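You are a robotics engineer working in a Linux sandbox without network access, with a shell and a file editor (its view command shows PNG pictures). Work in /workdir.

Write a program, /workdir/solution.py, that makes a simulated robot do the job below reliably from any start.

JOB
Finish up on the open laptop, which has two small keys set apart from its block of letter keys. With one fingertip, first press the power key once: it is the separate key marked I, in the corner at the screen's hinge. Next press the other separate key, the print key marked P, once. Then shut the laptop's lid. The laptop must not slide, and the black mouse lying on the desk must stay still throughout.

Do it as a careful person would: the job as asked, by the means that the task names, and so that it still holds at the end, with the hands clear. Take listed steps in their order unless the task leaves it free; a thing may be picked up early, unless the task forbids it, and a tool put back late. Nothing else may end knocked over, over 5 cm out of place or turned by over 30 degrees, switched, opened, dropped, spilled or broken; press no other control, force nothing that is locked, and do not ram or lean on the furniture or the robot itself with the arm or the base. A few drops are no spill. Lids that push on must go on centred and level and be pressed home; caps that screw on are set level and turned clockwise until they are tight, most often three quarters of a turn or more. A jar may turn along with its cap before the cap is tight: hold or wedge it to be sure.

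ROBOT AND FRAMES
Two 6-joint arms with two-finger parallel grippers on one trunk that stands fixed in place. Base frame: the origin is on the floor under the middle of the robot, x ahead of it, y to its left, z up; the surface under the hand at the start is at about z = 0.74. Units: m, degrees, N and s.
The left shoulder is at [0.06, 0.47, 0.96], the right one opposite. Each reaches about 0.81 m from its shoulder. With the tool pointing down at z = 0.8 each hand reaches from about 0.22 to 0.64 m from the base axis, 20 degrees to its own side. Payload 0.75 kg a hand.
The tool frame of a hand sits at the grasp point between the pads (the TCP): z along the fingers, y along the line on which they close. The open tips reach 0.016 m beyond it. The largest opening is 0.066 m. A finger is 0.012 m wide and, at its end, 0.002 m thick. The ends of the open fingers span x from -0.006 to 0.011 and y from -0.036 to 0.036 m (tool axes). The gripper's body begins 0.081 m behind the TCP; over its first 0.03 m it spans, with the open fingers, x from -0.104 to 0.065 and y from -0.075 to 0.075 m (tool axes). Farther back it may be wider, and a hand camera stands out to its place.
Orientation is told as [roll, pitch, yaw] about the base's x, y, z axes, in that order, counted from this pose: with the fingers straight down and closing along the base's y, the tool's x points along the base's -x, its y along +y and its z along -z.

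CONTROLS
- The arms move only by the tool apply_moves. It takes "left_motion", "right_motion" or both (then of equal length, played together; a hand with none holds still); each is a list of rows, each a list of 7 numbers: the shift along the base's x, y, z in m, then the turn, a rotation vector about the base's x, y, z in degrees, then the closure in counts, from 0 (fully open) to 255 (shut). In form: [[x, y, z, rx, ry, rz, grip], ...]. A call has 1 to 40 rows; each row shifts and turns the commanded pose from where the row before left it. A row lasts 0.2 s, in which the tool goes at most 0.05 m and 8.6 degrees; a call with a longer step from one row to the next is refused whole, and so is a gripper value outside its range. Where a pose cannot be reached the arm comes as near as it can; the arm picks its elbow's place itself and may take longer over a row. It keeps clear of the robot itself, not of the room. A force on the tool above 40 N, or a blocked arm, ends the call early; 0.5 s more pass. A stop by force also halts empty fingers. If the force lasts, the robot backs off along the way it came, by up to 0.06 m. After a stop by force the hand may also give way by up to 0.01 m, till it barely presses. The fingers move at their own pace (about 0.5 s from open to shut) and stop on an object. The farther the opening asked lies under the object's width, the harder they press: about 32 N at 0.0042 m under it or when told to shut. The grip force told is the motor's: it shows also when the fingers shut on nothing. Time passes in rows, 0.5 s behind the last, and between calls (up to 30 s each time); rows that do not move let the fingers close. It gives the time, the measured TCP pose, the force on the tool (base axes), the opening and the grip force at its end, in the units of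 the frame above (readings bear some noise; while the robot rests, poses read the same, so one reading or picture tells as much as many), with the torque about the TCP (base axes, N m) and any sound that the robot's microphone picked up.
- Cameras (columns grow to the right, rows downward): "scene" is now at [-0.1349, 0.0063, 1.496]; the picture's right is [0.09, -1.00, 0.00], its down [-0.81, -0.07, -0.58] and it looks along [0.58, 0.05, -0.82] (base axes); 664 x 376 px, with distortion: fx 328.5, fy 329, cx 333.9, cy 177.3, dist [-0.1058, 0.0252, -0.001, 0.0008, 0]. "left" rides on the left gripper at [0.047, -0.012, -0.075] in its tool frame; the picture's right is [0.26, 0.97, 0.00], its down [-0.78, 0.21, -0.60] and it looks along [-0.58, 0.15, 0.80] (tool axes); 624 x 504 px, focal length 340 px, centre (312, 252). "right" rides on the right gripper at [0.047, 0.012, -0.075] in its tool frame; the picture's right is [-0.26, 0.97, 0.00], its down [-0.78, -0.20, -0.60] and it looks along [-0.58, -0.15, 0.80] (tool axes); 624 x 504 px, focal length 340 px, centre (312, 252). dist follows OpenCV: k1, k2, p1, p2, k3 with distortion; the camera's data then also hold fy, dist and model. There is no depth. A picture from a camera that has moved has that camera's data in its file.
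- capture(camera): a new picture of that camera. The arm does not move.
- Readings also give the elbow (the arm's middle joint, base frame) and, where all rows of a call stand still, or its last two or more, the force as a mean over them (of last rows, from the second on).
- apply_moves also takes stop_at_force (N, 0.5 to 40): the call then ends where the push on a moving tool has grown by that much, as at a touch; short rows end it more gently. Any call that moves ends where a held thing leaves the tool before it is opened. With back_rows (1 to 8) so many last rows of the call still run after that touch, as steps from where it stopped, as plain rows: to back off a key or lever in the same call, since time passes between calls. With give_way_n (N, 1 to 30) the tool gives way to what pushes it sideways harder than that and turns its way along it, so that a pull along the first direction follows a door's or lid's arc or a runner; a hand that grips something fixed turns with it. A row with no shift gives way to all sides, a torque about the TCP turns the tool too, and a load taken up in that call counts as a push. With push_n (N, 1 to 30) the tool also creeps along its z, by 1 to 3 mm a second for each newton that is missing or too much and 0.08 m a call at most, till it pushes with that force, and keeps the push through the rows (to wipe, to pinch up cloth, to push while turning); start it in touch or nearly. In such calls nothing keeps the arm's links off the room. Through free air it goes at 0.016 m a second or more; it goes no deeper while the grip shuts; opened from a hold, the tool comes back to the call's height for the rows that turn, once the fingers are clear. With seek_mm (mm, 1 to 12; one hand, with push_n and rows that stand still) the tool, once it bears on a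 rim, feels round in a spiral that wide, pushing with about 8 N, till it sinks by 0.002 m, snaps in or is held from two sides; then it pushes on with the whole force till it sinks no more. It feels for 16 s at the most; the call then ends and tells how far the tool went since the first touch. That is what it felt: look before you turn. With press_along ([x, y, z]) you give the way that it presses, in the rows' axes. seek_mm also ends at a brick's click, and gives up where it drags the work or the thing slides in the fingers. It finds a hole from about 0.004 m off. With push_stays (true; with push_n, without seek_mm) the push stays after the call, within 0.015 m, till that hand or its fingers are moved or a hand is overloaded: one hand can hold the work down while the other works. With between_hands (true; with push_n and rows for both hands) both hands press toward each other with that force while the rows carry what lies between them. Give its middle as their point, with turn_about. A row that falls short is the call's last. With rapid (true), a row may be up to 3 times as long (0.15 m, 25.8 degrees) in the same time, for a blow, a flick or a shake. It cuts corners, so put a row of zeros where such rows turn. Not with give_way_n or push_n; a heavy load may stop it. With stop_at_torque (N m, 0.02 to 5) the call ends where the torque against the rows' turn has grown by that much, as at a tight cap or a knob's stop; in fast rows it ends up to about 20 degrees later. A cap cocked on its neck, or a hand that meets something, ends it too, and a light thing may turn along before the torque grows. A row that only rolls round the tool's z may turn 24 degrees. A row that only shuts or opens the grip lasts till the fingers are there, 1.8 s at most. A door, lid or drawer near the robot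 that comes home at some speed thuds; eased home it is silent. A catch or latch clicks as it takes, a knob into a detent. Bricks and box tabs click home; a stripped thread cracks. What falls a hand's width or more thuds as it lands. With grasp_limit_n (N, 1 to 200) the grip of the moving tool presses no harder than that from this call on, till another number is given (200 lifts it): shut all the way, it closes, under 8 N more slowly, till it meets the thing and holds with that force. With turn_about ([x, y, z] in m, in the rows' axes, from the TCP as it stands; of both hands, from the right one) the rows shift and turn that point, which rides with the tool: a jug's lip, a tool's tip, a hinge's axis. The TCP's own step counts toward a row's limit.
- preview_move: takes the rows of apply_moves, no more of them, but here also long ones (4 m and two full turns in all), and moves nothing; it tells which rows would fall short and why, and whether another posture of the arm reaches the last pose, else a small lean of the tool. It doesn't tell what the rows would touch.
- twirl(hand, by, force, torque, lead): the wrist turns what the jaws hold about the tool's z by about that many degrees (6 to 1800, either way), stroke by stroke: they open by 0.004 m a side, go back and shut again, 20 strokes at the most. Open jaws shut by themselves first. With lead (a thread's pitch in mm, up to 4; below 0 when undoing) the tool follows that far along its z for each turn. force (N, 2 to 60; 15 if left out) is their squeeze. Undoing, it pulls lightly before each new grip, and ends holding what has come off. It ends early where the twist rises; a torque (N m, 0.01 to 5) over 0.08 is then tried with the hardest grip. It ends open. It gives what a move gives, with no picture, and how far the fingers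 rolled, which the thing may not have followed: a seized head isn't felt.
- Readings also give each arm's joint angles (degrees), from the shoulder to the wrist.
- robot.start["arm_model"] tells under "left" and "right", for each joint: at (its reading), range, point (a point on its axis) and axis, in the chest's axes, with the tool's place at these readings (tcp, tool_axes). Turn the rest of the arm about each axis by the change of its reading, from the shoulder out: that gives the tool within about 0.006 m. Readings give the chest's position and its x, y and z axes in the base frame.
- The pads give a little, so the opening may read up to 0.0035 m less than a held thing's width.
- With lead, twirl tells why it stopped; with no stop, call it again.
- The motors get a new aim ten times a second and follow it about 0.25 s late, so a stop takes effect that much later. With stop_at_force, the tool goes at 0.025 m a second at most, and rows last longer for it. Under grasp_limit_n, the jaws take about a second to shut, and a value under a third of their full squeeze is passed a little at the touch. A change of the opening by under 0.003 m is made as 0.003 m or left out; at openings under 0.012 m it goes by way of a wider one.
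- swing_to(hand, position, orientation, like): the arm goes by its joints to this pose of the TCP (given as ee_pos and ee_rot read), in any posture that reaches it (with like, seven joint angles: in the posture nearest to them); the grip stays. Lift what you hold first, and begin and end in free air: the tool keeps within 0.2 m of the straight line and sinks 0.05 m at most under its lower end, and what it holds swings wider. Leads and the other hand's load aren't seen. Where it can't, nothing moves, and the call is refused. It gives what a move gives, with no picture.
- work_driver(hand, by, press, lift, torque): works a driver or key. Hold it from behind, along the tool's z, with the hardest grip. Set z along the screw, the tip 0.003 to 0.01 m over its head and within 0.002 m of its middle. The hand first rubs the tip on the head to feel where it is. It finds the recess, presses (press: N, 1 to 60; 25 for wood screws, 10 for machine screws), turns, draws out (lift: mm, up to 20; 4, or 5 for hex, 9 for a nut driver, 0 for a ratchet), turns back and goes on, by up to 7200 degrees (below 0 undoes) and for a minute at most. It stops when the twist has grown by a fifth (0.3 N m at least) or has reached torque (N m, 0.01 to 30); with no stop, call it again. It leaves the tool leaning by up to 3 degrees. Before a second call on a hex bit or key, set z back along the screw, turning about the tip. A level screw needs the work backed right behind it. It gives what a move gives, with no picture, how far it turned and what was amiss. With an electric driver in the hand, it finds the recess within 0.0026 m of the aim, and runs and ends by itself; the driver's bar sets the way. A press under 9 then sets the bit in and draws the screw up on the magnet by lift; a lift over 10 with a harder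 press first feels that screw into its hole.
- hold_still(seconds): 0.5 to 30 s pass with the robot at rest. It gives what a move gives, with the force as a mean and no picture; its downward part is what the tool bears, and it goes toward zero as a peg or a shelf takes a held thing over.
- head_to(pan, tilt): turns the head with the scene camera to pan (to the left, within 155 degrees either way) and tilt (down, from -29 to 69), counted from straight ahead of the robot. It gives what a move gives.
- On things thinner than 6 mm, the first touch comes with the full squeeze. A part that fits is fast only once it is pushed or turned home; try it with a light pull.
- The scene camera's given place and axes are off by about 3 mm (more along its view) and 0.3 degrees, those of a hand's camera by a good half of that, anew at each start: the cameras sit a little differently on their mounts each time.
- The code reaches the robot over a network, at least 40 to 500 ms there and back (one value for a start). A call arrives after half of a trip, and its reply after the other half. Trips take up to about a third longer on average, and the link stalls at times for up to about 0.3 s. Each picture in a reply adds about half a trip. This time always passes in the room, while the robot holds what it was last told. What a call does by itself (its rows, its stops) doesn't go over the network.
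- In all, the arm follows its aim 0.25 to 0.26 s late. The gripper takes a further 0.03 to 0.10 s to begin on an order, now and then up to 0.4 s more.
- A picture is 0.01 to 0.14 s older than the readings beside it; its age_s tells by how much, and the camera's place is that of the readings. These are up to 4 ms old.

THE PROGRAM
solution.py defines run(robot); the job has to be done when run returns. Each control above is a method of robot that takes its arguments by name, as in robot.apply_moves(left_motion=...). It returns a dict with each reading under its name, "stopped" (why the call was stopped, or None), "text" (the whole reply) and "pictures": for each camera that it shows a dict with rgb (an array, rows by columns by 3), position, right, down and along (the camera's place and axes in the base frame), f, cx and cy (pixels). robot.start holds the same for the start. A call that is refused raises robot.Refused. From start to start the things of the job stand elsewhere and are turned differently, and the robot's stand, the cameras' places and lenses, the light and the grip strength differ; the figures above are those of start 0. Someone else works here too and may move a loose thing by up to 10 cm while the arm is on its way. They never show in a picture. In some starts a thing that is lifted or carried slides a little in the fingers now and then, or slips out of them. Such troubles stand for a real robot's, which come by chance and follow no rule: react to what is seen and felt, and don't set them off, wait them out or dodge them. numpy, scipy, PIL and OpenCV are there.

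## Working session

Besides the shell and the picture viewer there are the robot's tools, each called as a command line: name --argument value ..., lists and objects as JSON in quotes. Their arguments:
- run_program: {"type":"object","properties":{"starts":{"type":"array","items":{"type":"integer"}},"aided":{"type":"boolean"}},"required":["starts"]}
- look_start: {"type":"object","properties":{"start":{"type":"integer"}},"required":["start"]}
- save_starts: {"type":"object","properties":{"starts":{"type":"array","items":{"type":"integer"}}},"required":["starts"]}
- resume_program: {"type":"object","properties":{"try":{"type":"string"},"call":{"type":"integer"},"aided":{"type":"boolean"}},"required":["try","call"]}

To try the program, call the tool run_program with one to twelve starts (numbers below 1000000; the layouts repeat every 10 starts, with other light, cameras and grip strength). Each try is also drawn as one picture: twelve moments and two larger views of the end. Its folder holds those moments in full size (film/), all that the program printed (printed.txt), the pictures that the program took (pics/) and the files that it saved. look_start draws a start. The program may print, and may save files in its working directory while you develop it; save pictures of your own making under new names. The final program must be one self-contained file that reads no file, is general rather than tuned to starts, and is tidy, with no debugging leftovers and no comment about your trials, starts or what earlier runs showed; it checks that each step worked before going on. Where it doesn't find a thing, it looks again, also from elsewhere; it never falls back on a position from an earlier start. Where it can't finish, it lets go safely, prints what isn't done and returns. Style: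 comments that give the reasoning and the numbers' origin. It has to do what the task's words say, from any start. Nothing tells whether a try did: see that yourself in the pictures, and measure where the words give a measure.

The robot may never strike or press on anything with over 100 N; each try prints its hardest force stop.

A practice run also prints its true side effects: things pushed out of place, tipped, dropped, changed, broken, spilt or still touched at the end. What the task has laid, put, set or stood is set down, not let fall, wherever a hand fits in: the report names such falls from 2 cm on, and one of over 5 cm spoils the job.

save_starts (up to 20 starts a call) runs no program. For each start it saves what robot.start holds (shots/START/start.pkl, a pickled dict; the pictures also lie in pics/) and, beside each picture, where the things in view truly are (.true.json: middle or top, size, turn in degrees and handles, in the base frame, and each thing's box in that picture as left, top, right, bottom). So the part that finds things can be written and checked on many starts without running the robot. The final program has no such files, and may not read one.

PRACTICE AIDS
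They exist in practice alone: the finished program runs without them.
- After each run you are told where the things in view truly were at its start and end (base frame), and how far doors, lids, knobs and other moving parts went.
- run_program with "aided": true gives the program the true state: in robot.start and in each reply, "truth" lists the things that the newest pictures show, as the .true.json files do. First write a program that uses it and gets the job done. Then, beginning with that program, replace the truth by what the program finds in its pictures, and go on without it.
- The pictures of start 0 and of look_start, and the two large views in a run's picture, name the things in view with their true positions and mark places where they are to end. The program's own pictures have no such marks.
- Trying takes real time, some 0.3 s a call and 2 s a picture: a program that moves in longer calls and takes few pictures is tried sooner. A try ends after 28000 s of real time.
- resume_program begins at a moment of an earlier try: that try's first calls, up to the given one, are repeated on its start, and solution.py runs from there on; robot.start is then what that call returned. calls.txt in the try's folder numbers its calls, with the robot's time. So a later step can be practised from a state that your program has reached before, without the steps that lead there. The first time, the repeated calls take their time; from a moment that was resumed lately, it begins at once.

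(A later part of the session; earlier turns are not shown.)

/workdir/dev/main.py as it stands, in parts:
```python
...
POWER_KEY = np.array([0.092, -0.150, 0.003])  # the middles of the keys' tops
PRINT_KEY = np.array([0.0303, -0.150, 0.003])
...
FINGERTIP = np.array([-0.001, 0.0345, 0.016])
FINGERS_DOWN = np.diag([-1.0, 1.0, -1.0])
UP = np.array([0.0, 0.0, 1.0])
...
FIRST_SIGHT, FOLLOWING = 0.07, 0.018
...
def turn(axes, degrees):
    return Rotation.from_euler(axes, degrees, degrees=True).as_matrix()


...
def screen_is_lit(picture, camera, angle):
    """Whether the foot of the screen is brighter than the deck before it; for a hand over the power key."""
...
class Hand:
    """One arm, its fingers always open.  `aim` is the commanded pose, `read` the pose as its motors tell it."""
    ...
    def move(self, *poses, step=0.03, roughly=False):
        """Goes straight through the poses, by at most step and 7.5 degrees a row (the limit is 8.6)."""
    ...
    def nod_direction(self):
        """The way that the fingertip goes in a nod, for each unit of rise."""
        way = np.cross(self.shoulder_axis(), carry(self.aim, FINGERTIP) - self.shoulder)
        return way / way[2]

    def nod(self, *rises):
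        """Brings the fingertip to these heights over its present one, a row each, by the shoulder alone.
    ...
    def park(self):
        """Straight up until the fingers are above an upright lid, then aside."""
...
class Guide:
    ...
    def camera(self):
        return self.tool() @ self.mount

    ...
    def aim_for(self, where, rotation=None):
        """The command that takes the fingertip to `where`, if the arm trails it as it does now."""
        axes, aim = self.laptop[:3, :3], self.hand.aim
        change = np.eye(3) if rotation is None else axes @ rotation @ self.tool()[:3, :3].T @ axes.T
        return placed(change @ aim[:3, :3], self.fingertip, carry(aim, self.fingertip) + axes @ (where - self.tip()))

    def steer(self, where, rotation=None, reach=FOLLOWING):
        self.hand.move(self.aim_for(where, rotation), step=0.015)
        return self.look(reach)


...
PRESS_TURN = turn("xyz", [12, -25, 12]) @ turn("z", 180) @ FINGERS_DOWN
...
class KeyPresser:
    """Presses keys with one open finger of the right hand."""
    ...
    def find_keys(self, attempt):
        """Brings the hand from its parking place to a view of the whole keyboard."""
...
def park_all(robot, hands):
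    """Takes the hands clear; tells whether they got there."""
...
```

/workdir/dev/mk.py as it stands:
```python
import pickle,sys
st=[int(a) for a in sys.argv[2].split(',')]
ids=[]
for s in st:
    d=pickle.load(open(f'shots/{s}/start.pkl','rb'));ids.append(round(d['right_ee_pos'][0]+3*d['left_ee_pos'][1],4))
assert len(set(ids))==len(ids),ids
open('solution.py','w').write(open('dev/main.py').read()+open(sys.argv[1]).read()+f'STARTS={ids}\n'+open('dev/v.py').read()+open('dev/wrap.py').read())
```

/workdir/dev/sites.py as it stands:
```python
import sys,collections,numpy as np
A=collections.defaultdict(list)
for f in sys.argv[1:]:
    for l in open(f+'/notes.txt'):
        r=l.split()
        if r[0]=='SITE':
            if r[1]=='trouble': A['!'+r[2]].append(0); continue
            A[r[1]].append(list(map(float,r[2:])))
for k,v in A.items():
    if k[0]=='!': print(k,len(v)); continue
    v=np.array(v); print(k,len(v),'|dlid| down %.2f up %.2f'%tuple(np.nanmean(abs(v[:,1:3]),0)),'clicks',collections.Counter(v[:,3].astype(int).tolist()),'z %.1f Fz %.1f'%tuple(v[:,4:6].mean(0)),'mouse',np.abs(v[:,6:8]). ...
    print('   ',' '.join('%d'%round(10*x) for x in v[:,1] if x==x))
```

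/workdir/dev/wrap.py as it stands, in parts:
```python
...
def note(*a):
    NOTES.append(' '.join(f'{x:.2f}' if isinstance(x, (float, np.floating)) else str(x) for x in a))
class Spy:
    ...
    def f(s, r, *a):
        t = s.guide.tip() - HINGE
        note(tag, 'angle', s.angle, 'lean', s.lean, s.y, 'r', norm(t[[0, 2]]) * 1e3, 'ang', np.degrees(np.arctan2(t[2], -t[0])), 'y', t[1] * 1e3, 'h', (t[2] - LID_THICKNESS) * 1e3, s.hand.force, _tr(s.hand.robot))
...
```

```bash
cd /workdir; for r in 016 017 018 019 020; do d=$(ls -d runs/${r}_* | head -1); echo "== $d"; ls $d | paste -s; done; grep -v "^#" $(ls -d runs/020_* | head -1)/notes.txt | cut -c1-400 | head -30; grep -v "^#" $(ls -d runs/030_* | head -1)/notes.txt | cut -c1-200 | head -20
```

```text
== runs/016_start1
calls.txt	film	film.png	log.pkl	notes.txt	pics	printed.txt	solution.py	stats.json
== runs/017_start1
calls.txt	film	film.png	log.pkl	notes.txt	pics	printed.txt	solution.py
== runs/018_start1
calls.txt	film	film.png	log.pkl	notes.txt	pics	printed.txt	solution.py
== runs/019_start1
calls.txt	film	film.png	log.pkl	notes.txt	pics	printed.txt	solution.py
== runs/020_start1
calls.txt	film	film.png	log.pkl	notes.txt	pics	printed.txt	solution.py
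  #0 scene keys 0.00 0.00 lid 100.20 None [0.467, -0.17, 0.76]
scene 0.87 [0.4 0.1 0.8] 0
  #1 right keys 0.00 0.00 lid 100.20 None [0.467, -0.17, 0.76]
  #2 right keys 0.00 0.00 lid 100.20 None [0.467, -0.17, 0.76]
  #3 right keys 0.00 0.00 lid 100.20 None [0.467, -0.17, 0.76]
  #4 right keys 0.00 0.00 lid 100.20 None [0.467, -0.17, 0.76]
  #5 right keys 0.00 0.00 lid 100.20 [0.38, 0.08, 0.751] [0.467, -0.17, 0.76]
mount [-2. -1.  4.] 148.69
mount [ 0.2 -0.4 -0.4] 102.92
  #6 right keys 0.00 0.00 lid 100.20 [0.38, 0.08, 0.751] [0.467, -0.17, 0.76]
fit 45 37 37 of 37 [1 1] [1 1]
tip [  24.2 -159.8  268.4] change [  4.7  -3.6 -10.6] glow 0 rot [-2.3  1.2 -2.5] F [-9.9, -14.9, -4.9]
  #7 right keys 0.00 0.00 lid 100.20 [0.38, 0.08, 0.751] [0.467, -0.17, 0.76]
fit 44 34 34 of 34 [1 0] [1 0]
tip [  55.2 -139.4  148.6] change [-0.7  2.2  0.5] glow 0 rot [ 0.4 -0.2  0.8] F [1.5, 2.6, 5.7]
  #8 right keys 0.00 0.00 lid 100.20 [0.38, 0.08, 0.751] [0.467, -0.17, 0.76]
fit 21 21 21 of 21 [0 0] [0 0]
tip [  31.2 -149.3   37.3] change [1.4 0.  0.4] glow 0 rot [ 0.5 -0.1  0.9] F [3.0, 1.5, 5.0]
RES A hover 0.0 0.0 0.0 0.0 0.0 0.0
    heard: click call 1
RES A cycle 0.0 0.0 0.0 0.0 0.0 0.0 0.0 0.0 0.0 0.0 0.0 0.4(+0.2) hold 0.8 1.0 1.3 press 2.7!(+0.1) hold 3.0 3.0 unload 3.0 up 0.0 back 0.0
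    heard: click call 1
RES A cycle 0.0 0.0 0.0 0.0 0.0 0.1 0.4 hold 0.9(+0.1) 1.2 1.4 press 3.0! hold 3.0 3.0 unload 3.0(+0.1) up 0.0 back 0.0
    heard: click call 1
RES A cycle 0.0 0.0 0.0 0.0 0.1 0.4 hold 0.8 1.1 1.3(+0.1) press 3.0! hold 3.0 3.0 unload 3.0(+0.4) up 0.0 back 0.0
    heard: click call 1
    heard: click call 1
RES A cycle 0.0 0.0 0.0 0.0 0.6!(+0.1) hold 1.1 1.2(+0.1) 1.4 press 3.0!(+0.1) hold 3.0 3.0 unload 3.0 up 0.0 back 0.0
  #1 right keys 0.00 0.00 lid 101.50 [0.38, 0.079, 0.751] [0.468, -0.17, 0.76]
fit 26 26 25 of 25 [0 1] [0 0]
    heard: click call 2
SEQ I S 0 1.01 -0.48 0.24 100.20 100.50 -2.7/0.0/0 -2.7/0.0/0 -2.8/0.1/0 -2.9/0.2/0 -3.2/0.8/0 -3.4/0.9/0 -3.5/1.0/0 -3.8/1.2/0 -4.0/1.4/0 -4.9/2.2/1 -5.3/2.5/0 -5.3/2.6/0 -5.6/3.0/0 -5.6/3.0/0 -5.7/3
    heard: click call 2
SEQ I H2 1 -2.78 -3.08 -0.28 100.50 101.40 -3.3/0.7/0 -4.1/1.5/0 -5.4/2.7/1 22.7/-0.0/0
    heard: click call 2
SEQ I H3 0 -1.22 -1.03 1.43 101.40 102.00 -4.8/2.4/1 23.6/-0.0/0
    heard: click call 2
SEQ I C 1 -0.20 -1.79 0.42 102.00 102.10 -2.5/0.3/0 -2.7/0.4/0 -3.4/1.1/0 -3.6/1.3/0 -4.4/2.3/1 24.0/-0.0/0
    heard: click call 2
SEQ I H2b 0 -1.15 -1.91 0.04 102.10 102.70 -3.8/1.5/0 -5.0/2.6/1 24.7/-0.0/0
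    heard: click call 2
SEQ I H3b 1 -0.75 -1.23 -0.64 102.70 104.20 -3.4/1.3/0 -4.7/2.5/1 23.2/-0.0/0
    heard: click call 2
SEQ I C2 0 -2.09 -0.85 -1.36 104.20 104.30 -1.7/-0.0/0 -2.1/0.0/0 -3.3/0.9/0 -4.3/2.0/1 25.6/-0.0/0
    heard: click call 2
SEQ I H2 0 -1.93 -0.72 0.32 104.30 105.00 -3.6/0.9/0 -4.1/1.5/0 -5.2/2.5/1 19.5/-0.0/0
    heard: click call 2
SEQ I H2b 1 -0.50 -0.74 -0.51 105.00 105.00 -2.5/0.0/0 -3.6/1.1/0 -4.5/2.0/1 24.4/-0.0/0
    heard: click call 2
SEQ I H3 0 0.44 -1.20 -1.52 105.00 105.00 -4.1/nan/1 27.3/nan/0
```

```bash
cd /workdir; cat > dev/exp34.py <<'EOF'

def run(robot):
    GRIP = [0]; raw = robot.apply_moves
    robot.apply_moves = lambda **k: raw(**{n: [r[:6] + [GRIP[0] if n[0] == 'r' else 0] for r in v] if n.endswith('motion') else v for n, v in k.items()})
    hands = left, hand = Hand(robot, "left"), Hand(robot, "right")
    park_all(robot, hands)
    V = PLAN[STARTS.index(round(robot.start['right_ee_pos'][0] + 3 * robot.start['left_ee_pos'][1], 4))]
    def T(n, k='now', d=np.nan): return {t['name']: t for t in robot.last.get('truth', [])}.get(n, {}).get(k, d)
    P = KeyPresser(hand); G = None; troubles = 0; key = PRINT_KEY
    ROT = turn("xyz", V['rot']) @ turn("z", 180) @ FINGERS_DOWN
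    tip = np.array(V['tip']) / 1000
    low = min((ROT @ (FINGERTIP * [1, s, 1] - tip))[2] for s in (-1, 1)); H = 0.021 - min(low, 0)
    for k in range(V.get('count', 24)):
        if troubles > 2: break
        try:
            GRIP[0] = 0
            if G is None:
                hand.park(); P.find_keys(0); G = P.guide; G.steer(key + [-0.04, 0, 0.16], PRESS_TURN, FIRST_SIGHT)
                G.fingertip = tip; G.steer(key + [-0.03, 0, 0.15], ROT, FIRST_SIGHT); G.steer(key + [-0.012, 0, H + 0.06], ROT)
            hand.move(G.aim_for(key + [-0.012, 0, H + 0.055], ROT), step=0.02)
            slant = G.laptop[:3, :3].T @ hand.nod_direction()
            G.steer(key + slant * H + UP * 0.024)
            hand.move(G.aim_for(key + slant * H + UP * 0.010), step=0.015)
            G.steer(key + slant * H)
            robot.log[:] = robot.log[-1:]
            GRIP[0] = V.get('grip', 0)
            if GRIP[0]: hand.move(*[hand.aim] * 4)
            hand.nod(*np.linspace(0, key[2] + 0.005 - G.tip()[2], 4)[1:])
            l0, c0, p0 = T('laptop lid'), hand.clicks, (G.tip() - key) * 1e3
            hand.nod(key[2] - 0.016 - G.tip()[2]); f = hand.force; z = (G.tip() - key)[2] * 1e3; l1 = T('laptop lid'); kd = T('laptop print key') * 1e3
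            hand.nod(0.035, 0.055)
            note('SITE', V['name'], l0, l1 - l0, T('laptop lid') - l1, hand.clicks - c0, z, f[2], p0[0], p0[1], kd)
        except (Trouble, robot.Refused) as e:
            note('SITE trouble', V['name'], str(e)[:100]); G = None; troubles += 1
    GRIP[0] = 0; hand.park()
EOF
cat > dev/v.py <<'EOF'
A = [-1, 34.5, 16]
PLAN = [dict(name='base', rot=[12, -25, 12], tip=A),
        dict(name='shut_vert', rot=[0, 0, 12], tip=[3, 0, 16], grip=255),
        dict(name='shut_12_25', rot=[12, -25, 12], tip=[-1, 1, 16], grip=255),
        dict(name='shut_0_25', rot=[0, -25, 12], tip=[-1, 0, 16], grip=255),
        dict(name='other_finger', rot=[-12, -25, 12], tip=[-1, -34.5, 16]),
        dict(name='pad_side', rot=[12, -25, 12], tip=[-1, -17, 16], grip=130),
        dict(name='end_flat', rot=[0, -25, 12], tip=[-1, -17, 16], grip=130),
        dict(name='other_corner', rot=[12, 12, 12], tip=[7, 34.5, 16]),
        dict(name='edge_flat', rot=[12, 0, 12], tip=[3, 34.5, 16]),
        dict(name='roll45', rot=[45, -20, 0], tip=A),
        dict(name='lean45', rot=[12, -45, 12], tip=A),
        dict(name='shut_35_25', rot=[35, -25, 0], tip=[-1, 1, 16], grip=255)]
EOF
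python dev/mk.py dev/exp34.py 1,11,21,31,9,19,29,39,3,13,4,14
```

```text
(no output)
```

run_program --starts '[1,11,21,31,9,19,29,39,3,13,4,14]' --aided true

```text
start 1: the program ran to its end; ended at 267 s after 259 calls; force stops 1, the hardest at 40 N; side effects: none; picture: runs/034_start1/film.png
truly, at the start (base frame, m): laptop power key middle [0.472, -0.07, 0.759], slid to -0.0 (shut 0.0, open 0.003); laptop print key middle [0.41, -0.07, 0.759], slid to -0.0 (shut 0.0, open 0.003); laptop lid middle [0.524, 0.08, 0.88], turned to 100.2 degrees (shut 0.0, open 105.0); mouse middle [0.467, -0.17, 0.76], turned 19.0 degrees; desk mat middle [0.38, 0.0, 0.741], turned -90.0 degrees; laptop middle [0.38, 0.08, 0.751], turned -90.0 degrees
truly, at the end (base frame, m): laptop print key middle [0.415, -0.067, 0.759], slid to -0.0 (shut 0.0, open 0.003); laptop lid middle [0.535, 0.085, 0.878], turned to 105.0 degrees (shut 0.0, open 105.0); mouse middle [0.472, -0.168, 0.76], turned 20.0 degrees; brush water cup middle [0.515, -0.365, 0.781], turned 0.0 degrees; newspaper middle [0.56, 0.52, 0.896], its own corners [[0.436, 0.712, 0.896], [0.429, 0.332, 0.896], [0.684, 0.328, 0.897], [0.691, 0.708, 0.897]], 100% lying open; gift box lid middle [0.31, -0.59, 0.764], turned -82.0 degrees
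truly, parts that move: laptop power key slides from 0 (shut) to 3 (open) mm: -0 at the start, -0 to -0 on the way, -0 at the end; laptop print key slides from 0 (shut) to 3 (open) mm: -0 at the start, -0 to 3 on the way, -0 at the end; laptop lid turns from 0 (shut) to 105 (open) degrees: 100.2 at the start, 100.2 to 105 on the way, 105 at the end

start 11: the program ran to its end; ended at 97 s after 57 calls; force stops 0; side effects: none; picture: runs/034_start11/film.png
truly, at the start (base frame, m): laptop power key middle [0.472, -0.07, 0.759], slid to -0.0 (shut 0.0, open 0.003); laptop print key middle [0.41, -0.07, 0.759], slid to -0.0 (shut 0.0, open 0.003); laptop lid middle [0.524, 0.08, 0.88], turned to 100.2 degrees (shut 0.0, open 105.0); mouse middle [0.467, -0.17, 0.76], turned 19.0 degrees; desk mat middle [0.38, 0.0, 0.741], turned -90.0 degrees; laptop middle [0.38, 0.08, 0.751], turned -90.0 degrees; laptop cord middle [0.513, 0.225, 0.745]
truly, at the end (base frame, m): laptop power key middle [0.472, -0.07, 0.759], slid to -0.0 (shut 0.0, open 0.003); laptop print key middle [0.41, -0.07, 0.759], slid to -0.0 (shut 0.0, open 0.003); laptop lid middle [0.524, 0.08, 0.88], turned to 100.2 degrees (shut 0.0, open 105.0); mouse middle [0.467, -0.17, 0.76], turned 19.0 degrees; brush water cup middle [0.515, -0.365, 0.781], turned 0.0 degrees; newspaper middle [0.56, 0.52, 0.896], its own corners [[0.436, 0.712, 0.896], [0.429, 0.332, 0.896], [0.684, 0.328, 0.897], [0.691, 0.708, 0.897]], 100% lying open; gift box lid middle [0.31, -0.59, 0.764], turned -82.0 degrees
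truly, parts that move: laptop power key slides from 0 (shut) to 3 (open) mm: -0 at the start, -0 to -0 on the way, -0 at the end; laptop print key slides from 0 (shut) to 3 (open) mm: -0 at the start, -0 to -0 on the way, -0 at the end; laptop lid turns from 0 (shut) to 105 (open) degrees: 100.2 at the start, 100.2 to 100.2 on the way, 100.2 at the end

start 21: the program ran to its end; ended at 276 s after 265 calls; force stops 0; side effects: none; picture: runs/034_start21/film.png
truly, at the start (base frame, m): laptop power key middle [0.472, -0.07, 0.759], slid to -0.0 (shut 0.0, open 0.003); laptop print key middle [0.41, -0.07, 0.759], slid to -0.0 (shut 0.0, open 0.003); laptop lid middle [0.524, 0.08, 0.88], turned to 100.2 degrees (shut 0.0, open 105.0); mouse middle [0.467, -0.17, 0.76], turned 19.0 degrees; laptop middle [0.38, 0.08, 0.751], turned -90.0 degrees; desk mat middle [0.38, 0.0, 0.741], turned -90.0 degrees; laptop cord middle [0.513, 0.225, 0.745]
truly, at the end (base frame, m): laptop power key middle [0.476, -0.066, 0.759], slid to -0.0 (shut 0.0, open 0.003); laptop print key middle [0.414, -0.067, 0.759], slid to -0.0 (shut 0.0, open 0.003); laptop lid middle [0.531, 0.085, 0.879], turned to 103.1 degrees (shut 0.0, open 105.0); mouse middle [0.472, -0.167, 0.76], turned 20.0 degrees; brush water cup middle [0.515, -0.365, 0.781], turned 0.0 degrees; newspaper middle [0.56, 0.52, 0.896], its own corners [[0.436, 0.712, 0.896], [0.429, 0.332, 0.896], [0.684, 0.328, 0.897], [0.691, 0.708, 0.897]], 100% lying open
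truly, parts that move: laptop power key slides from 0 (shut) to 3 (open) mm: -0 at the start, -0 to -0 on the way, -0 at the end; laptop print key slides from 0 (shut) to 3 (open) mm: -0 at the start, -0 to 3 on the way, -0 at the end; laptop lid turns from 0 (shut) to 105 (open) degrees: 100.2 at the start, 100.2 to 103.1 on the way, 103.1 at the end

start 31: the program ran to its end; ended at 261 s after 265 calls; force stops 0; side effects: none; picture: runs/034_start31/film.png
truly, at the start (base frame, m): laptop power key middle [0.472, -0.07, 0.759], slid to -0.0 (shut 0.0, open 0.003); laptop print key middle [0.41, -0.07, 0.759], slid to -0.0 (shut 0.0, open 0.003); laptop lid middle [0.524, 0.08, 0.88], turned to 100.2 degrees (shut 0.0, open 105.0); mouse middle [0.467, -0.17, 0.76], turned 19.0 degrees; laptop middle [0.38, 0.08, 0.751], turned -90.0 degrees; desk mat middle [0.38, 0.0, 0.741], turned -90.0 degrees
truly, at the end (base frame, m): laptop print key middle [0.414, -0.068, 0.759], slid to -0.0 (shut 0.0, open 0.003); laptop lid middle [0.535, 0.084, 0.878], turned to 105.0 degrees (shut 0.0, open 105.0); mouse middle [0.473, -0.167, 0.76], turned 20.0 degrees; brush water cup middle [0.515, -0.365, 0.781], turned 0.0 degrees; newspaper middle [0.56, 0.52, 0.896], its own corners [[0.436, 0.712, 0.896], [0.429, 0.332, 0.896], [0.684, 0.328, 0.897], [0.691, 0.708, 0.897]], 100% lying open
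truly, parts that move: laptop power key slides from 0 (shut) to 3 (open) mm: -0 at the start, -0 to -0 on the way, -0 at the end; laptop print key slides from 0 (shut) to 3 (open) mm: -0 at the start, -0 to 3 on the way, -0 at the end; laptop lid turns from 0 (shut) to 105 (open) degrees: 100.2 at the start, 100.2 to 105 on the way, 105 at the end

start 9: the program ran to its end; ended at 73 s after 57 calls; force stops 0; side effects: none; picture: runs/034_start9/film.png
truly, at the start (base frame, m): laptop power key middle [0.472, -0.07, 0.759], slid to -0.0 (shut 0.0, open 0.003); laptop print key middle [0.41, -0.07, 0.759], slid to -0.0 (shut 0.0, open 0.003); laptop lid middle [0.524, 0.08, 0.88], turned to 100.2 degrees (shut 0.0, open 105.0); mouse middle [0.482, -0.222, 0.76], turned -8.0 degrees; laptop middle [0.38, 0.08, 0.751], turned -90.0 degrees; desk mat middle [0.38, 0.0, 0.741], turned -90.0 degrees
truly, at the end (base frame, m): laptop print key middle [0.41, -0.07, 0.759], slid to -0.0 (shut 0.0, open 0.003); laptop lid middle [0.524, 0.08, 0.88], turned to 100.2 degrees (shut 0.0, open 105.0); mouse middle [0.482, -0.222, 0.76], turned -8.0 degrees; brush water cup middle [0.515, -0.365, 0.781], turned 0.0 degrees; newspaper middle [0.56, 0.52, 0.896], its own corners [[0.436, 0.712, 0.896], [0.429, 0.332, 0.896], [0.684, 0.328, 0.897], [0.691, 0.708, 0.897]], 100% lying open
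truly, parts that move: laptop power key slides from 0 (shut) to 3 (open) mm: -0 at the start, -0 to -0 on the way, -0 at the end; laptop print key slides from 0 (shut) to 3 (open) mm: -0 at the start, -0 to -0 on the way, -0 at the end; laptop lid turns from 0 (shut) to 105 (open) degrees: 100.2 at the start, 100.2 to 100.2 on the way, 100.2 at the end

start 19: the program ran to its end; ended at 305 s after 265 calls; force stops 0; side effects: none; picture: runs/034_start19/film.png
truly, at the start (base frame, m): laptop power key middle [0.472, -0.07, 0.759], slid to -0.0 (shut 0.0, open 0.003); laptop print key middle [0.41, -0.07, 0.759], slid to -0.0 (shut 0.0, open 0.003); laptop lid middle [0.524, 0.08, 0.88], turned to 100.2 degrees (shut 0.0, open 105.0); mouse middle [0.482, -0.222, 0.76], turned -8.0 degrees; laptop middle [0.38, 0.08, 0.751], turned -90.0 degrees; desk mat middle [0.38, 0.0, 0.741], turned -90.0 degrees; laptop cord middle [0.513, 0.225, 0.745]
truly, at the end (base frame, m): laptop print key middle [0.415, -0.067, 0.759], slid to -0.0 (shut 0.0, open 0.003); laptop lid middle [0.534, 0.085, 0.878], turned to 104.1 degrees (shut 0.0, open 105.0); mouse middle [0.488, -0.219, 0.76], turned -7.0 degrees; brush water cup middle [0.515, -0.365, 0.781], turned 0.0 degrees; newspaper middle [0.56, 0.52, 0.896], its own corners [[0.436, 0.712, 0.896], [0.429, 0.332, 0.896], [0.684, 0.328, 0.897], [0.691, 0.708, 0.897]], 100% lying open
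truly, parts that move: laptop power key slides from 0 (shut) to 3 (open) mm: -0 at the start, -0 to -0 on the way, -0 at the end; laptop print key slides from 0 (shut) to 3 (open) mm: -0 at the start, -0 to 3 on the way, -0 at the end; laptop lid turns from 0 (shut) to 105 (open) degrees: 100.2 at the start, 100.2 to 104.1 on the way, 104.1 at the end

start 29: the program ran to its end; ended at 292 s after 265 calls; force stops 0; side effects: none; picture: runs/034_start29/film.png
truly, at the start (base frame, m): laptop power key middle [0.472, -0.07, 0.759], slid to -0.0 (shut 0.0, open 0.003); laptop print key middle [0.41, -0.07, 0.759], slid to -0.0 (shut 0.0, open 0.003); laptop lid middle [0.524, 0.08, 0.88], turned to 100.2 degrees (shut 0.0, open 105.0); mouse middle [0.482, -0.222, 0.76], turned -8.0 degrees; laptop middle [0.38, 0.08, 0.751], turned -90.0 degrees; desk mat middle [0.38, 0.0, 0.741], turned -90.0 degrees; laptop cord middle [0.513, 0.225, 0.745]
truly, at the end (base frame, m): laptop print key middle [0.415, -0.067, 0.759], slid to -0.0 (shut 0.0, open 0.003); laptop lid middle [0.535, 0.085, 0.878], turned to 104.5 degrees (shut 0.0, open 105.0); mouse middle [0.489, -0.219, 0.76], turned -7.0 degrees; brush water cup middle [0.515, -0.365, 0.781], turned 0.0 degrees; newspaper middle [0.56, 0.52, 0.896], its own corners [[0.436, 0.712, 0.896], [0.429, 0.332, 0.896], [0.684, 0.328, 0.897], [0.691, 0.708, 0.897]], 100% lying open
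truly, parts that move: laptop power key slides from 0 (shut) to 3 (open) mm: -0 at the start, -0 to -0 on the way, -0 at the end; laptop print key slides from 0 (shut) to 3 (open) mm: -0 at the start, -0 to 3 on the way, -0 at the end; laptop lid turns from 0 (shut) to 105 (open) degrees: 100.2 at the start, 100.2 to 104.5 on the way, 104.5 at the end; card reader nine key slides from 0 (shut) to 3 (open) mm: -0 at the start, -0 to -0 on the way, -0 at the end

start 39: the program ran to its end; ended at 67 s after 57 calls; force stops 0; side effects: none; picture: runs/034_start39/film.png
truly, at the start (base frame, m): laptop power key middle [0.472, -0.07, 0.759], slid to -0.0 (shut 0.0, open 0.003); laptop print key middle [0.41, -0.07, 0.759], slid to -0.0 (shut 0.0, open 0.003); laptop lid middle [0.524, 0.08, 0.88], turned to 100.2 degrees (shut 0.0, open 105.0); mouse middle [0.482, -0.222, 0.76], turned -8.0 degrees; laptop middle [0.38, 0.08, 0.751], turned -90.0 degrees; desk mat middle [0.38, 0.0, 0.741], turned -90.0 degrees
truly, at the end (base frame, m): laptop print key middle [0.41, -0.07, 0.759], slid to -0.0 (shut 0.0, open 0.003); laptop lid middle [0.524, 0.08, 0.88], turned to 100.2 degrees (shut 0.0, open 105.0); mouse middle [0.482, -0.222, 0.76], turned -8.0 degrees; brush water cup middle [0.515, -0.365, 0.781], turned 0.0 degrees; newspaper middle [0.56, 0.52, 0.896], its own corners [[0.436, 0.712, 0.896], [0.429, 0.332, 0.896], [0.684, 0.328, 0.897], [0.691, 0.708, 0.897]], 100% lying open
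truly, parts that move: laptop power key slides from 0 (shut) to 3 (open) mm: -0 at the start, -0 to -0 on the way, -0 at the end; laptop print key slides from 0 (shut) to 3 (open) mm: -0 at the start, -0 to -0 on the way, -0 at the end; laptop lid turns from 0 (shut) to 105 (open) degrees: 100.2 at the start, 100.2 to 100.2 on the way, 100.2 at the end

start 3: the program ran to its end; ended at 86 s after 57 calls; force stops 0; side effects: none; picture: runs/034_start3/film.png
truly, at the start (base frame, m): laptop power key middle [0.472, -0.07, 0.759], slid to -0.0 (shut 0.0, open 0.003); laptop print key middle [0.41, -0.07, 0.759], slid to -0.0 (shut 0.0, open 0.003); laptop lid middle [0.524, 0.08, 0.88], turned to 100.1 degrees (shut 0.0, open 105.0); mouse middle [0.319, -0.184, 0.76], turned 131.0 degrees; laptop middle [0.38, 0.08, 0.751], turned -90.0 degrees; desk mat middle [0.38, 0.0, 0.741], turned -90.0 degrees; laptop cord middle [0.513, 0.225, 0.745]
truly, at the end (base frame, m): laptop print key middle [0.41, -0.07, 0.759], slid to -0.0 (shut 0.0, open 0.003); laptop lid middle [0.524, 0.08, 0.88], turned to 100.1 degrees (shut 0.0, open 105.0); mouse middle [0.319, -0.184, 0.76], turned 131.0 degrees; brush water cup middle [0.515, -0.365, 0.781], turned 0.0 degrees; newspaper middle [0.56, 0.52, 0.896], its own corners [[0.436, 0.712, 0.896], [0.429, 0.332, 0.896], [0.684, 0.328, 0.897], [0.691, 0.708, 0.897]], 100% lying open; gift box lid middle [0.31, -0.59, 0.764], turned -82.0 degrees
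truly, parts that move: laptop power key slides from 0 (shut) to 3 (open) mm: -0 at the start, -0 to -0 on the way, -0 at the end; laptop print key slides from 0 (shut) to 3 (open) mm: -0 at the start, -0 to -0 on the way, -0 at the end; laptop lid turns from 0 (shut) to 105 (open) degrees: 100.1 at the start, 100.1 to 100.1 on the way, 100.1 at the end; card reader five key slides from 0 (shut) to 3 (open) mm: -0 at the start, -0 to -0 on the way, -0 at the end

start 13: the program ran to its end; ended at 75 s after 54 calls; force stops 0; side effects: none; picture: runs/034_start13/film.png
truly, at the start (base frame, m): laptop power key middle [0.472, -0.07, 0.759], slid to -0.0 (shut 0.0, open 0.003); laptop print key middle [0.41, -0.07, 0.759], slid to -0.0 (shut 0.0, open 0.003); laptop lid middle [0.524, 0.08, 0.88], turned to 100.1 degrees (shut 0.0, open 105.0); mouse middle [0.319, -0.184, 0.76], turned 131.0 degrees; laptop middle [0.38, 0.08, 0.751], turned -90.0 degrees; desk mat middle [0.38, 0.0, 0.741], turned -90.0 degrees; laptop cord middle [0.513, 0.225, 0.745]
truly, at the end (base frame, m): laptop print key middle [0.41, -0.07, 0.759], slid to -0.0 (shut 0.0, open 0.003); laptop lid middle [0.524, 0.08, 0.88], turned to 100.1 degrees (shut 0.0, open 105.0); mouse middle [0.319, -0.184, 0.76], turned 131.0 degrees; brush water cup middle [0.515, -0.365, 0.781], turned 0.0 degrees; newspaper middle [0.56, 0.52, 0.896], its own corners [[0.436, 0.712, 0.896], [0.429, 0.332, 0.896], [0.684, 0.328, 0.897], [0.691, 0.708, 0.897]], 100% lying open; gift box lid middle [0.31, -0.59, 0.764], turned -82.0 degrees
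truly, parts that move: laptop power key slides from 0 (shut) to 3 (open) mm: -0 at the start, -0 to -0 on the way, -0 at the end; laptop print key slides from 0 (shut) to 3 (open) mm: -0 at the start, -0 to -0 on the way, -0 at the end; laptop lid turns from 0 (shut) to 105 (open) degrees: 100.1 at the start, 100.1 to 100.1 on the way, 100.1 at the end; card reader four key slides from 0 (shut) to 3 (open) mm: -0 at the start, -0 to -0 on the way, -0 at the end; card reader five key slides from 0 (shut) to 3 (open) mm: -0 at the start, -0 to -0 on the way, -0 at the end; card reader one key slides from 0 (shut) to 3 (open) mm: -0 at the start, -0 to -0 on the way, -0 at the end; card reader six key slides from 0 (shut) to 3 (open) mm: -0 at the start, -0 to -0 on the way, -0 at the end; card reader two key slides from 0 (shut) to 3 (open) mm: -0 at the start, -0 to -0 on the way, -0 at the end

start 4: the program ran to its end; ended at 238 s after 241 calls; force stops 0; side effects: none; picture: runs/034_start4/film.png
truly, at the start (base frame, m): laptop power key middle [0.522, -0.07, 0.759], slid to -0.0 (shut 0.0, open 0.003); laptop print key middle [0.46, -0.07, 0.759], slid to -0.0 (shut 0.0, open 0.003); laptop lid middle [0.574, 0.08, 0.88], turned to 100.2 degrees (shut 0.0, open 105.0); mouse middle [0.501, -0.194, 0.76], turned 63.0 degrees; laptop middle [0.43, 0.08, 0.751], turned -90.0 degrees; desk mat middle [0.43, 0.0, 0.741], turned -90.0 degrees
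truly, at the end (base frame, m): laptop lid middle [0.579, 0.083, 0.879], turned to 102.2 degrees (shut 0.0, open 105.0); mouse middle [0.504, -0.194, 0.76], turned 63.0 degrees
truly, parts that move: laptop power key slides from 0 (shut) to 3 (open) mm: -0 at the start, -0 to -0 on the way, -0 at the end; laptop print key slides from 0 (shut) to 3 (open) mm: -0 at the start, -0 to 3 on the way, -0 at the end; laptop lid turns from 0 (shut) to 105 (open) degrees: 100.2 at the start, 100.2 to 102.2 on the way, 102.2 at the end

start 14: the program ran to its end; ended at 93 s after 60 calls; force stops 0; side effects: none; picture: runs/034_start14/film.png
truly, at the start (base frame, m): laptop power key middle [0.522, -0.07, 0.759], slid to -0.0 (shut 0.0, open 0.003); laptop print key middle [0.46, -0.07, 0.759], slid to -0.0 (shut 0.0, open 0.003); laptop lid middle [0.574, 0.08, 0.88], turned to 100.2 degrees (shut 0.0, open 105.0); mouse middle [0.501, -0.194, 0.76], turned 63.0 degrees; laptop middle [0.43, 0.08, 0.751], turned -90.0 degrees; desk mat middle [0.43, 0.0, 0.741], turned -90.0 degrees; laptop cord middle [0.563, 0.225, 0.745]
truly, at the end (base frame, m): laptop lid middle [0.574, 0.08, 0.88], turned to 100.2 degrees (shut 0.0, open 105.0); mouse middle [0.501, -0.194, 0.76], turned 63.0 degrees
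truly, parts that move: laptop power key slides from 0 (shut) to 3 (open) mm: -0 at the start, -0 to -0 on the way, -0 at the end; laptop print key slides from 0 (shut) to 3 (open) mm: -0 at the start, -0 to -0 on the way, -0 at the end; laptop lid turns from 0 (shut) to 105 (open) degrees: 100.2 at the start, 100.2 to 100.2 on the way, 100.2 at the end
```

```bash
cd /workdir; python dev/sites.py runs/034*; grep -h "SITE trouble" runs/034*/notes.txt | cut -c1-120 | uniq -c
```

```text
base 23 |dlid| down 0.13 up 0.05 clicks Counter({1: 23}) z -5.7 Fz 13.9 mouse [1.31 2.27]
    0 0 1 3 1 4 2 1 3 1 2 0 1 1 2 1 0 2 1 2 1 0 0
!base 1
!shut_vert 3
!roll45 3
!shut_35_25 3
pad_side 24 |dlid| down 0.13 up 0.03 clicks Counter({1: 24}) z -6.0 Fz 15.4 mouse [1.62 2.48]
    0 1 1 0 0 1 0 5 5 1 0 2 5 0 0 1 1 1 2 1 1 1 2 0
shut_12_25 24 |dlid| down 0.07 up 0.05 clicks Counter({1: 24}) z -5.4 Fz 15.4 mouse [1.07 2.49]
    0 1 0 0 2 1 1 1 0 0 0 0 1 0 6 0 2 1 0 0 1 0 0 1
end_flat 24 |dlid| down 0.11 up 0.07 clicks Counter({1: 24}) z -6.1 Fz 14.5 mouse [0.87 1.87]
    1 0 0 0 1 0 0 1 2 1 0 4 0 1 0 1 1 1 1 2 1 0 1 7
!edge_flat 3
shut_0_25 24 |dlid| down 0.12 up 0.08 clicks Counter({1: 24}) z -5.3 Fz 14.6 mouse [0.56 1.5 ]
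    0 1 0 1 1 1 0 0 1 1 1 1 1 0 0 4 1 0 0 0 0 1 7 8
!other_corner 3
lean45 24 |dlid| down 0.06 up 0.02 clicks Counter({1: 23, 2: 1}) z -5.3 Fz 14.1 mouse [1.57 1.32]
    6 0 0 0 0 2 0 1 0 0 0 0 1 0 0 1 1 0 0 1 0 2 0 0
!other_finger 3
      1 SITE trouble base the right arm fell short (stopped in row 1 (right hand): the force on the tool passed its limit at 4
      3 SITE trouble shut_vert the keys are not where they were last seen
      3 SITE trouble roll45 the right arm fell short (out of reach)
      3 SITE trouble shut_35_25 the right arm fell short (out of reach)
      3 SITE trouble edge_flat the keys are not where they were last seen
      3 SITE trouble other_corner the keys are not where they were last seen
      3 SITE trouble other_finger the keys are not where they were last seen
```

```bash
cd /workdir; for r in 025 028 029; do d=$(ls -d runs/${r}_* | head -1); grep -v "^#\|heard" $d/notes.txt | sed -n '3,4p' | cut -c1-250; done; cat dev/agg.py | head -30
```

```text
HOVER [ 1.3 -0.2  2.8] rot [ 1.1 -0.6  0.4]
HOVER [1.5 0.4 3.1] rot [ 0.6 -0.1  0.3]
DAT I fast -0.04 -5.54 17.65 -4.52 -9.93 -0.95 -0.00 0 0 0 100.70 100.70
DAT I fast 2.50 9.20 4.20 0.75 7.42 -4.95 3.00 1 0 0 100.70 100.70
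DAT I Vs 4.21 6.02 9.76 4.53 6.51 -5.54 3.00 2 0 0 100.40 99.70
DAT I Vf 2.31 3.99 11.68 3.42 3.80 -4.91 3.00 1 0 0 99.70 99.90
import sys,re,collections
A=collections.defaultdict(lambda:collections.Counter())
for f in sys.argv[1:]:
    for l in open(f+'/notes.txt'):
        m=re.match(r'RES (.*) (\S+) n (\d+) down (\d+) up (\d+) stop (\d+) extra (\d+)',l)
        if m:
            for k in (m[2],f[-8:]+' '+m[1]):
                for n,v in zip(('n','down','up','stop','extra'),m.groups()[2:]): A[k][n]+=int(v)
        elif l.startswith('RES'): print(f[-8:],l.strip())
for k in sorted(A): print(k,dict(A[k]))
```

```bash
cd /workdir; for d in runs/025*; do python dev/agg.py $d | grep -v "^g" | cut -c1-120; done; python dev/agg.py runs/025* | grep "^g"; cat runs/028*/notes.txt runs/029*/notes.txt | awk '$1=="DAT" && $11+$12>0 {k=$2" "$3; n[k]++; if($11+$12>1)m[k]++} END{for(k in n) print k,n[k],m[k]+0}' | sort
```

```text
5_start1 RES    I at [ 0.3 -0.8 -5.5] sd [1.1 1.8 0.5] dlid 0.02
5_start1 I {'n': 263, 'down': 20, 'up': 3, 'stop': 2, 'extra': 12}
_start14 RES    P at [-1.2 -0.6 -5. ] sd [1.7 1.9 0.8] dlid 0.37
_start14 P {'n': 259, 'down': 23, 'up': 2, 'stop': 4, 'extra': 22}
5_start2 RES    P at [-1.2 -0.1 -5.4] sd [1.2 1.4 0.6] dlid 0.18
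5_start2 P {'n': 242, 'down': 9, 'up': 0, 'stop': 6, 'extra': 1}
5_start3 RES    I at [ 1.  -2.4 -5.3] sd [1.2 1.2 0.5] dlid 0.06
5_start3 I {'n': 262, 'down': 33, 'up': 0, 'stop': 1, 'extra': 5}
5_start4 RES    P at [-1.3 -0.8 -5.2] sd [1.3 2.2 0.6] dlid 0.38
5_start4 P {'n': 256, 'down': 22, 'up': 2, 'stop': 2, 'extra': 22}
5_start8 RES I hover failed the fingertip does not come to rest over the key
5_start8 RES    I at [ 2.1 -1.7 -5.2] sd [1.6 1.7 0.5] dlid 0.08
5_start8 I {'n': 261, 'down': 47, 'up': 1, 'stop': 0, 'extra': 19}
g15o10 {'n': 173, 'down': 12, 'up': 0, 'stop': 1, 'extra': 0}
g15o15 {'n': 172, 'down': 22, 'up': 0, 'stop': 4, 'extra': 0}
g15o6 {'n': 173, 'down': 19, 'up': 2, 'stop': 0, 'extra': 14}
g30o10 {'n': 171, 'down': 25, 'up': 2, 'stop': 2, 'extra': 4}
g30o15 {'n': 171, 'down': 21, 'up': 0, 'stop': 3, 'extra': 1}
g30o6 {'n': 169, 'down': 5, 'up': 4, 'stop': 0, 'extra': 55}
g5o10 {'n': 172, 'down': 16, 'up': 0, 'stop': 2, 'extra': 0}
g5o15 {'n': 172, 'down': 15, 'up': 0, 'stop': 3, 'extra': 0}
g5o6 {'n': 170, 'down': 19, 'up': 0, 'stop': 0, 'extra': 7}
I Nf 52 0
I Ns 52 12
I Os 34 11
I T 56 6
I Vf 46 10
I Vs 57 12
I fast 243 25
P15 Nf 51 3
P15 Ns 52 11
P15 Os 35 11
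P15 T 50 4
P15 Vf 44 4
P15 Vs 41 3
P15 fast 280 18
```

```bash
cd /workdir; cat > dev/exp35.py <<'EOF'

def run(robot):
    GRIP = [0]; raw = robot.apply_moves
    robot.apply_moves = lambda **k: raw(**{n: [r[:6] + [GRIP[0] if n[0] == 'r' else 0] for r in v] if n.endswith('motion') else v for n, v in k.items()})
    hands = left, hand = Hand(robot, "left"), Hand(robot, "right")
    park_all(robot, hands)
    rng = np.random.default_rng(int(robot.start['right_ee_pos'][0] * 1e4))
    def T(n, k='now', d=np.nan): return {t['name']: t for t in robot.last.get('truth', [])}.get(n, {}).get(k, d)
    P = KeyPresser(hand); G = None; troubles = 0; key = POWER_KEY; names = list(PLAN)
    for k in range(COUNT):
        if troubles > 8: break
        if k % len(names) == 0: rng.shuffle(names)
        sn = names[k % len(names)]; V = PLAN[sn]
        ROT = turn("xyz", V['rot']) @ turn("z", 180) @ FINGERS_DOWN
        tip = np.array(V['tip']) / 1000
        low = min((ROT @ (FINGERTIP * [1, s, 1] - tip))[2] for s in (-1, 1)); H = 0.021 - min(low, 0)
        try:
            GRIP[0] = 0
            if G is None:
                hand.park(); P.find_keys(0); G = P.guide; G.steer(key + [-0.04, 0, 0.14], PRESS_TURN, FIRST_SIGHT)
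                G.steer(key + [-0.02, 0, 0.09], PRESS_TURN)
            G.fingertip = tip
            hand.move(G.aim_for(key + [-0.015, 0, H + 0.05], ROT), step=0.02)
            slant = G.laptop[:3, :3].T @ hand.nod_direction()
            pic = G.steer(key + slant * 0.021 + UP * (H + 0.003))
            lit = int(screen_is_lit(pic, G.camera(), T('laptop lid', d=104)))
            hand.move(G.aim_for(key + slant * H + UP * 0.010), step=0.015)
            G.steer(key + slant * H)
            robot.log[:] = robot.log[-1:]
            GRIP[0] = V.get('grip', 0)
            if GRIP[0]: hand.move(*[hand.aim] * 2)
            hand.nod(*np.linspace(0, key[2] + V.get('gap', 0.005) - G.tip()[2], 4)[1:])
            l0, c0, p0, stop = T('laptop lid'), hand.clicks, (G.tip() - key) * 1e3, 0
            miss = G.tip() - key - slant * ((G.tip() - key)[2] + 0.003)
            if norm(miss) < 0.006 and p0[2] > -1:
                try: hand.nod(*V.get('go', lambda z: [-z - 0.016])((G.tip() - key)[2]))
                except Trouble: stop = 1
            else: sn = 'skip'
            c1, p1 = hand.clicks, (G.tip() - key) * 1e3
            try: hand.nod(0.035, 0.055)
            except Trouble: stop = 2; hand.nod(0.035, 0.055)
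            note('PAR', sn, lit, c1 - c0, hand.clicks - c1, stop, l0, T('laptop lid'), *p0, *p1)
            if stop: note('RES stop'); G = None
        except (Trouble, robot.Refused) as e:
            note('RES trouble', sn, str(e)[:100]); G = None; troubles += 1
    GRIP[0] = 0; hand.park()
EOF
cat > dev/v.py <<'EOF'
COUNT = 120
PLAN = dict(base=dict(rot=[12, -25, 12], tip=[-1, 34.5, 16]),
            half=dict(rot=[18, -25, 10], tip=[-1, 17.5, 16], grip=130),
            pad=dict(rot=[12, -25, 12], tip=[-1, -17, 16], grip=130),
            flat=dict(rot=[0, -25, 12], tip=[-1, -17, 16], grip=130),
            shut=dict(rot=[12, -25, 12], tip=[-1, 1, 16], grip=255),
            lean40=dict(rot=[12, -40, 12], tip=[-1, 34.5, 16]))
EOF
cat dev/main.py dev/exp35.py dev/v.py dev/wrap.py > solution.py
```

```text
(no output)
```

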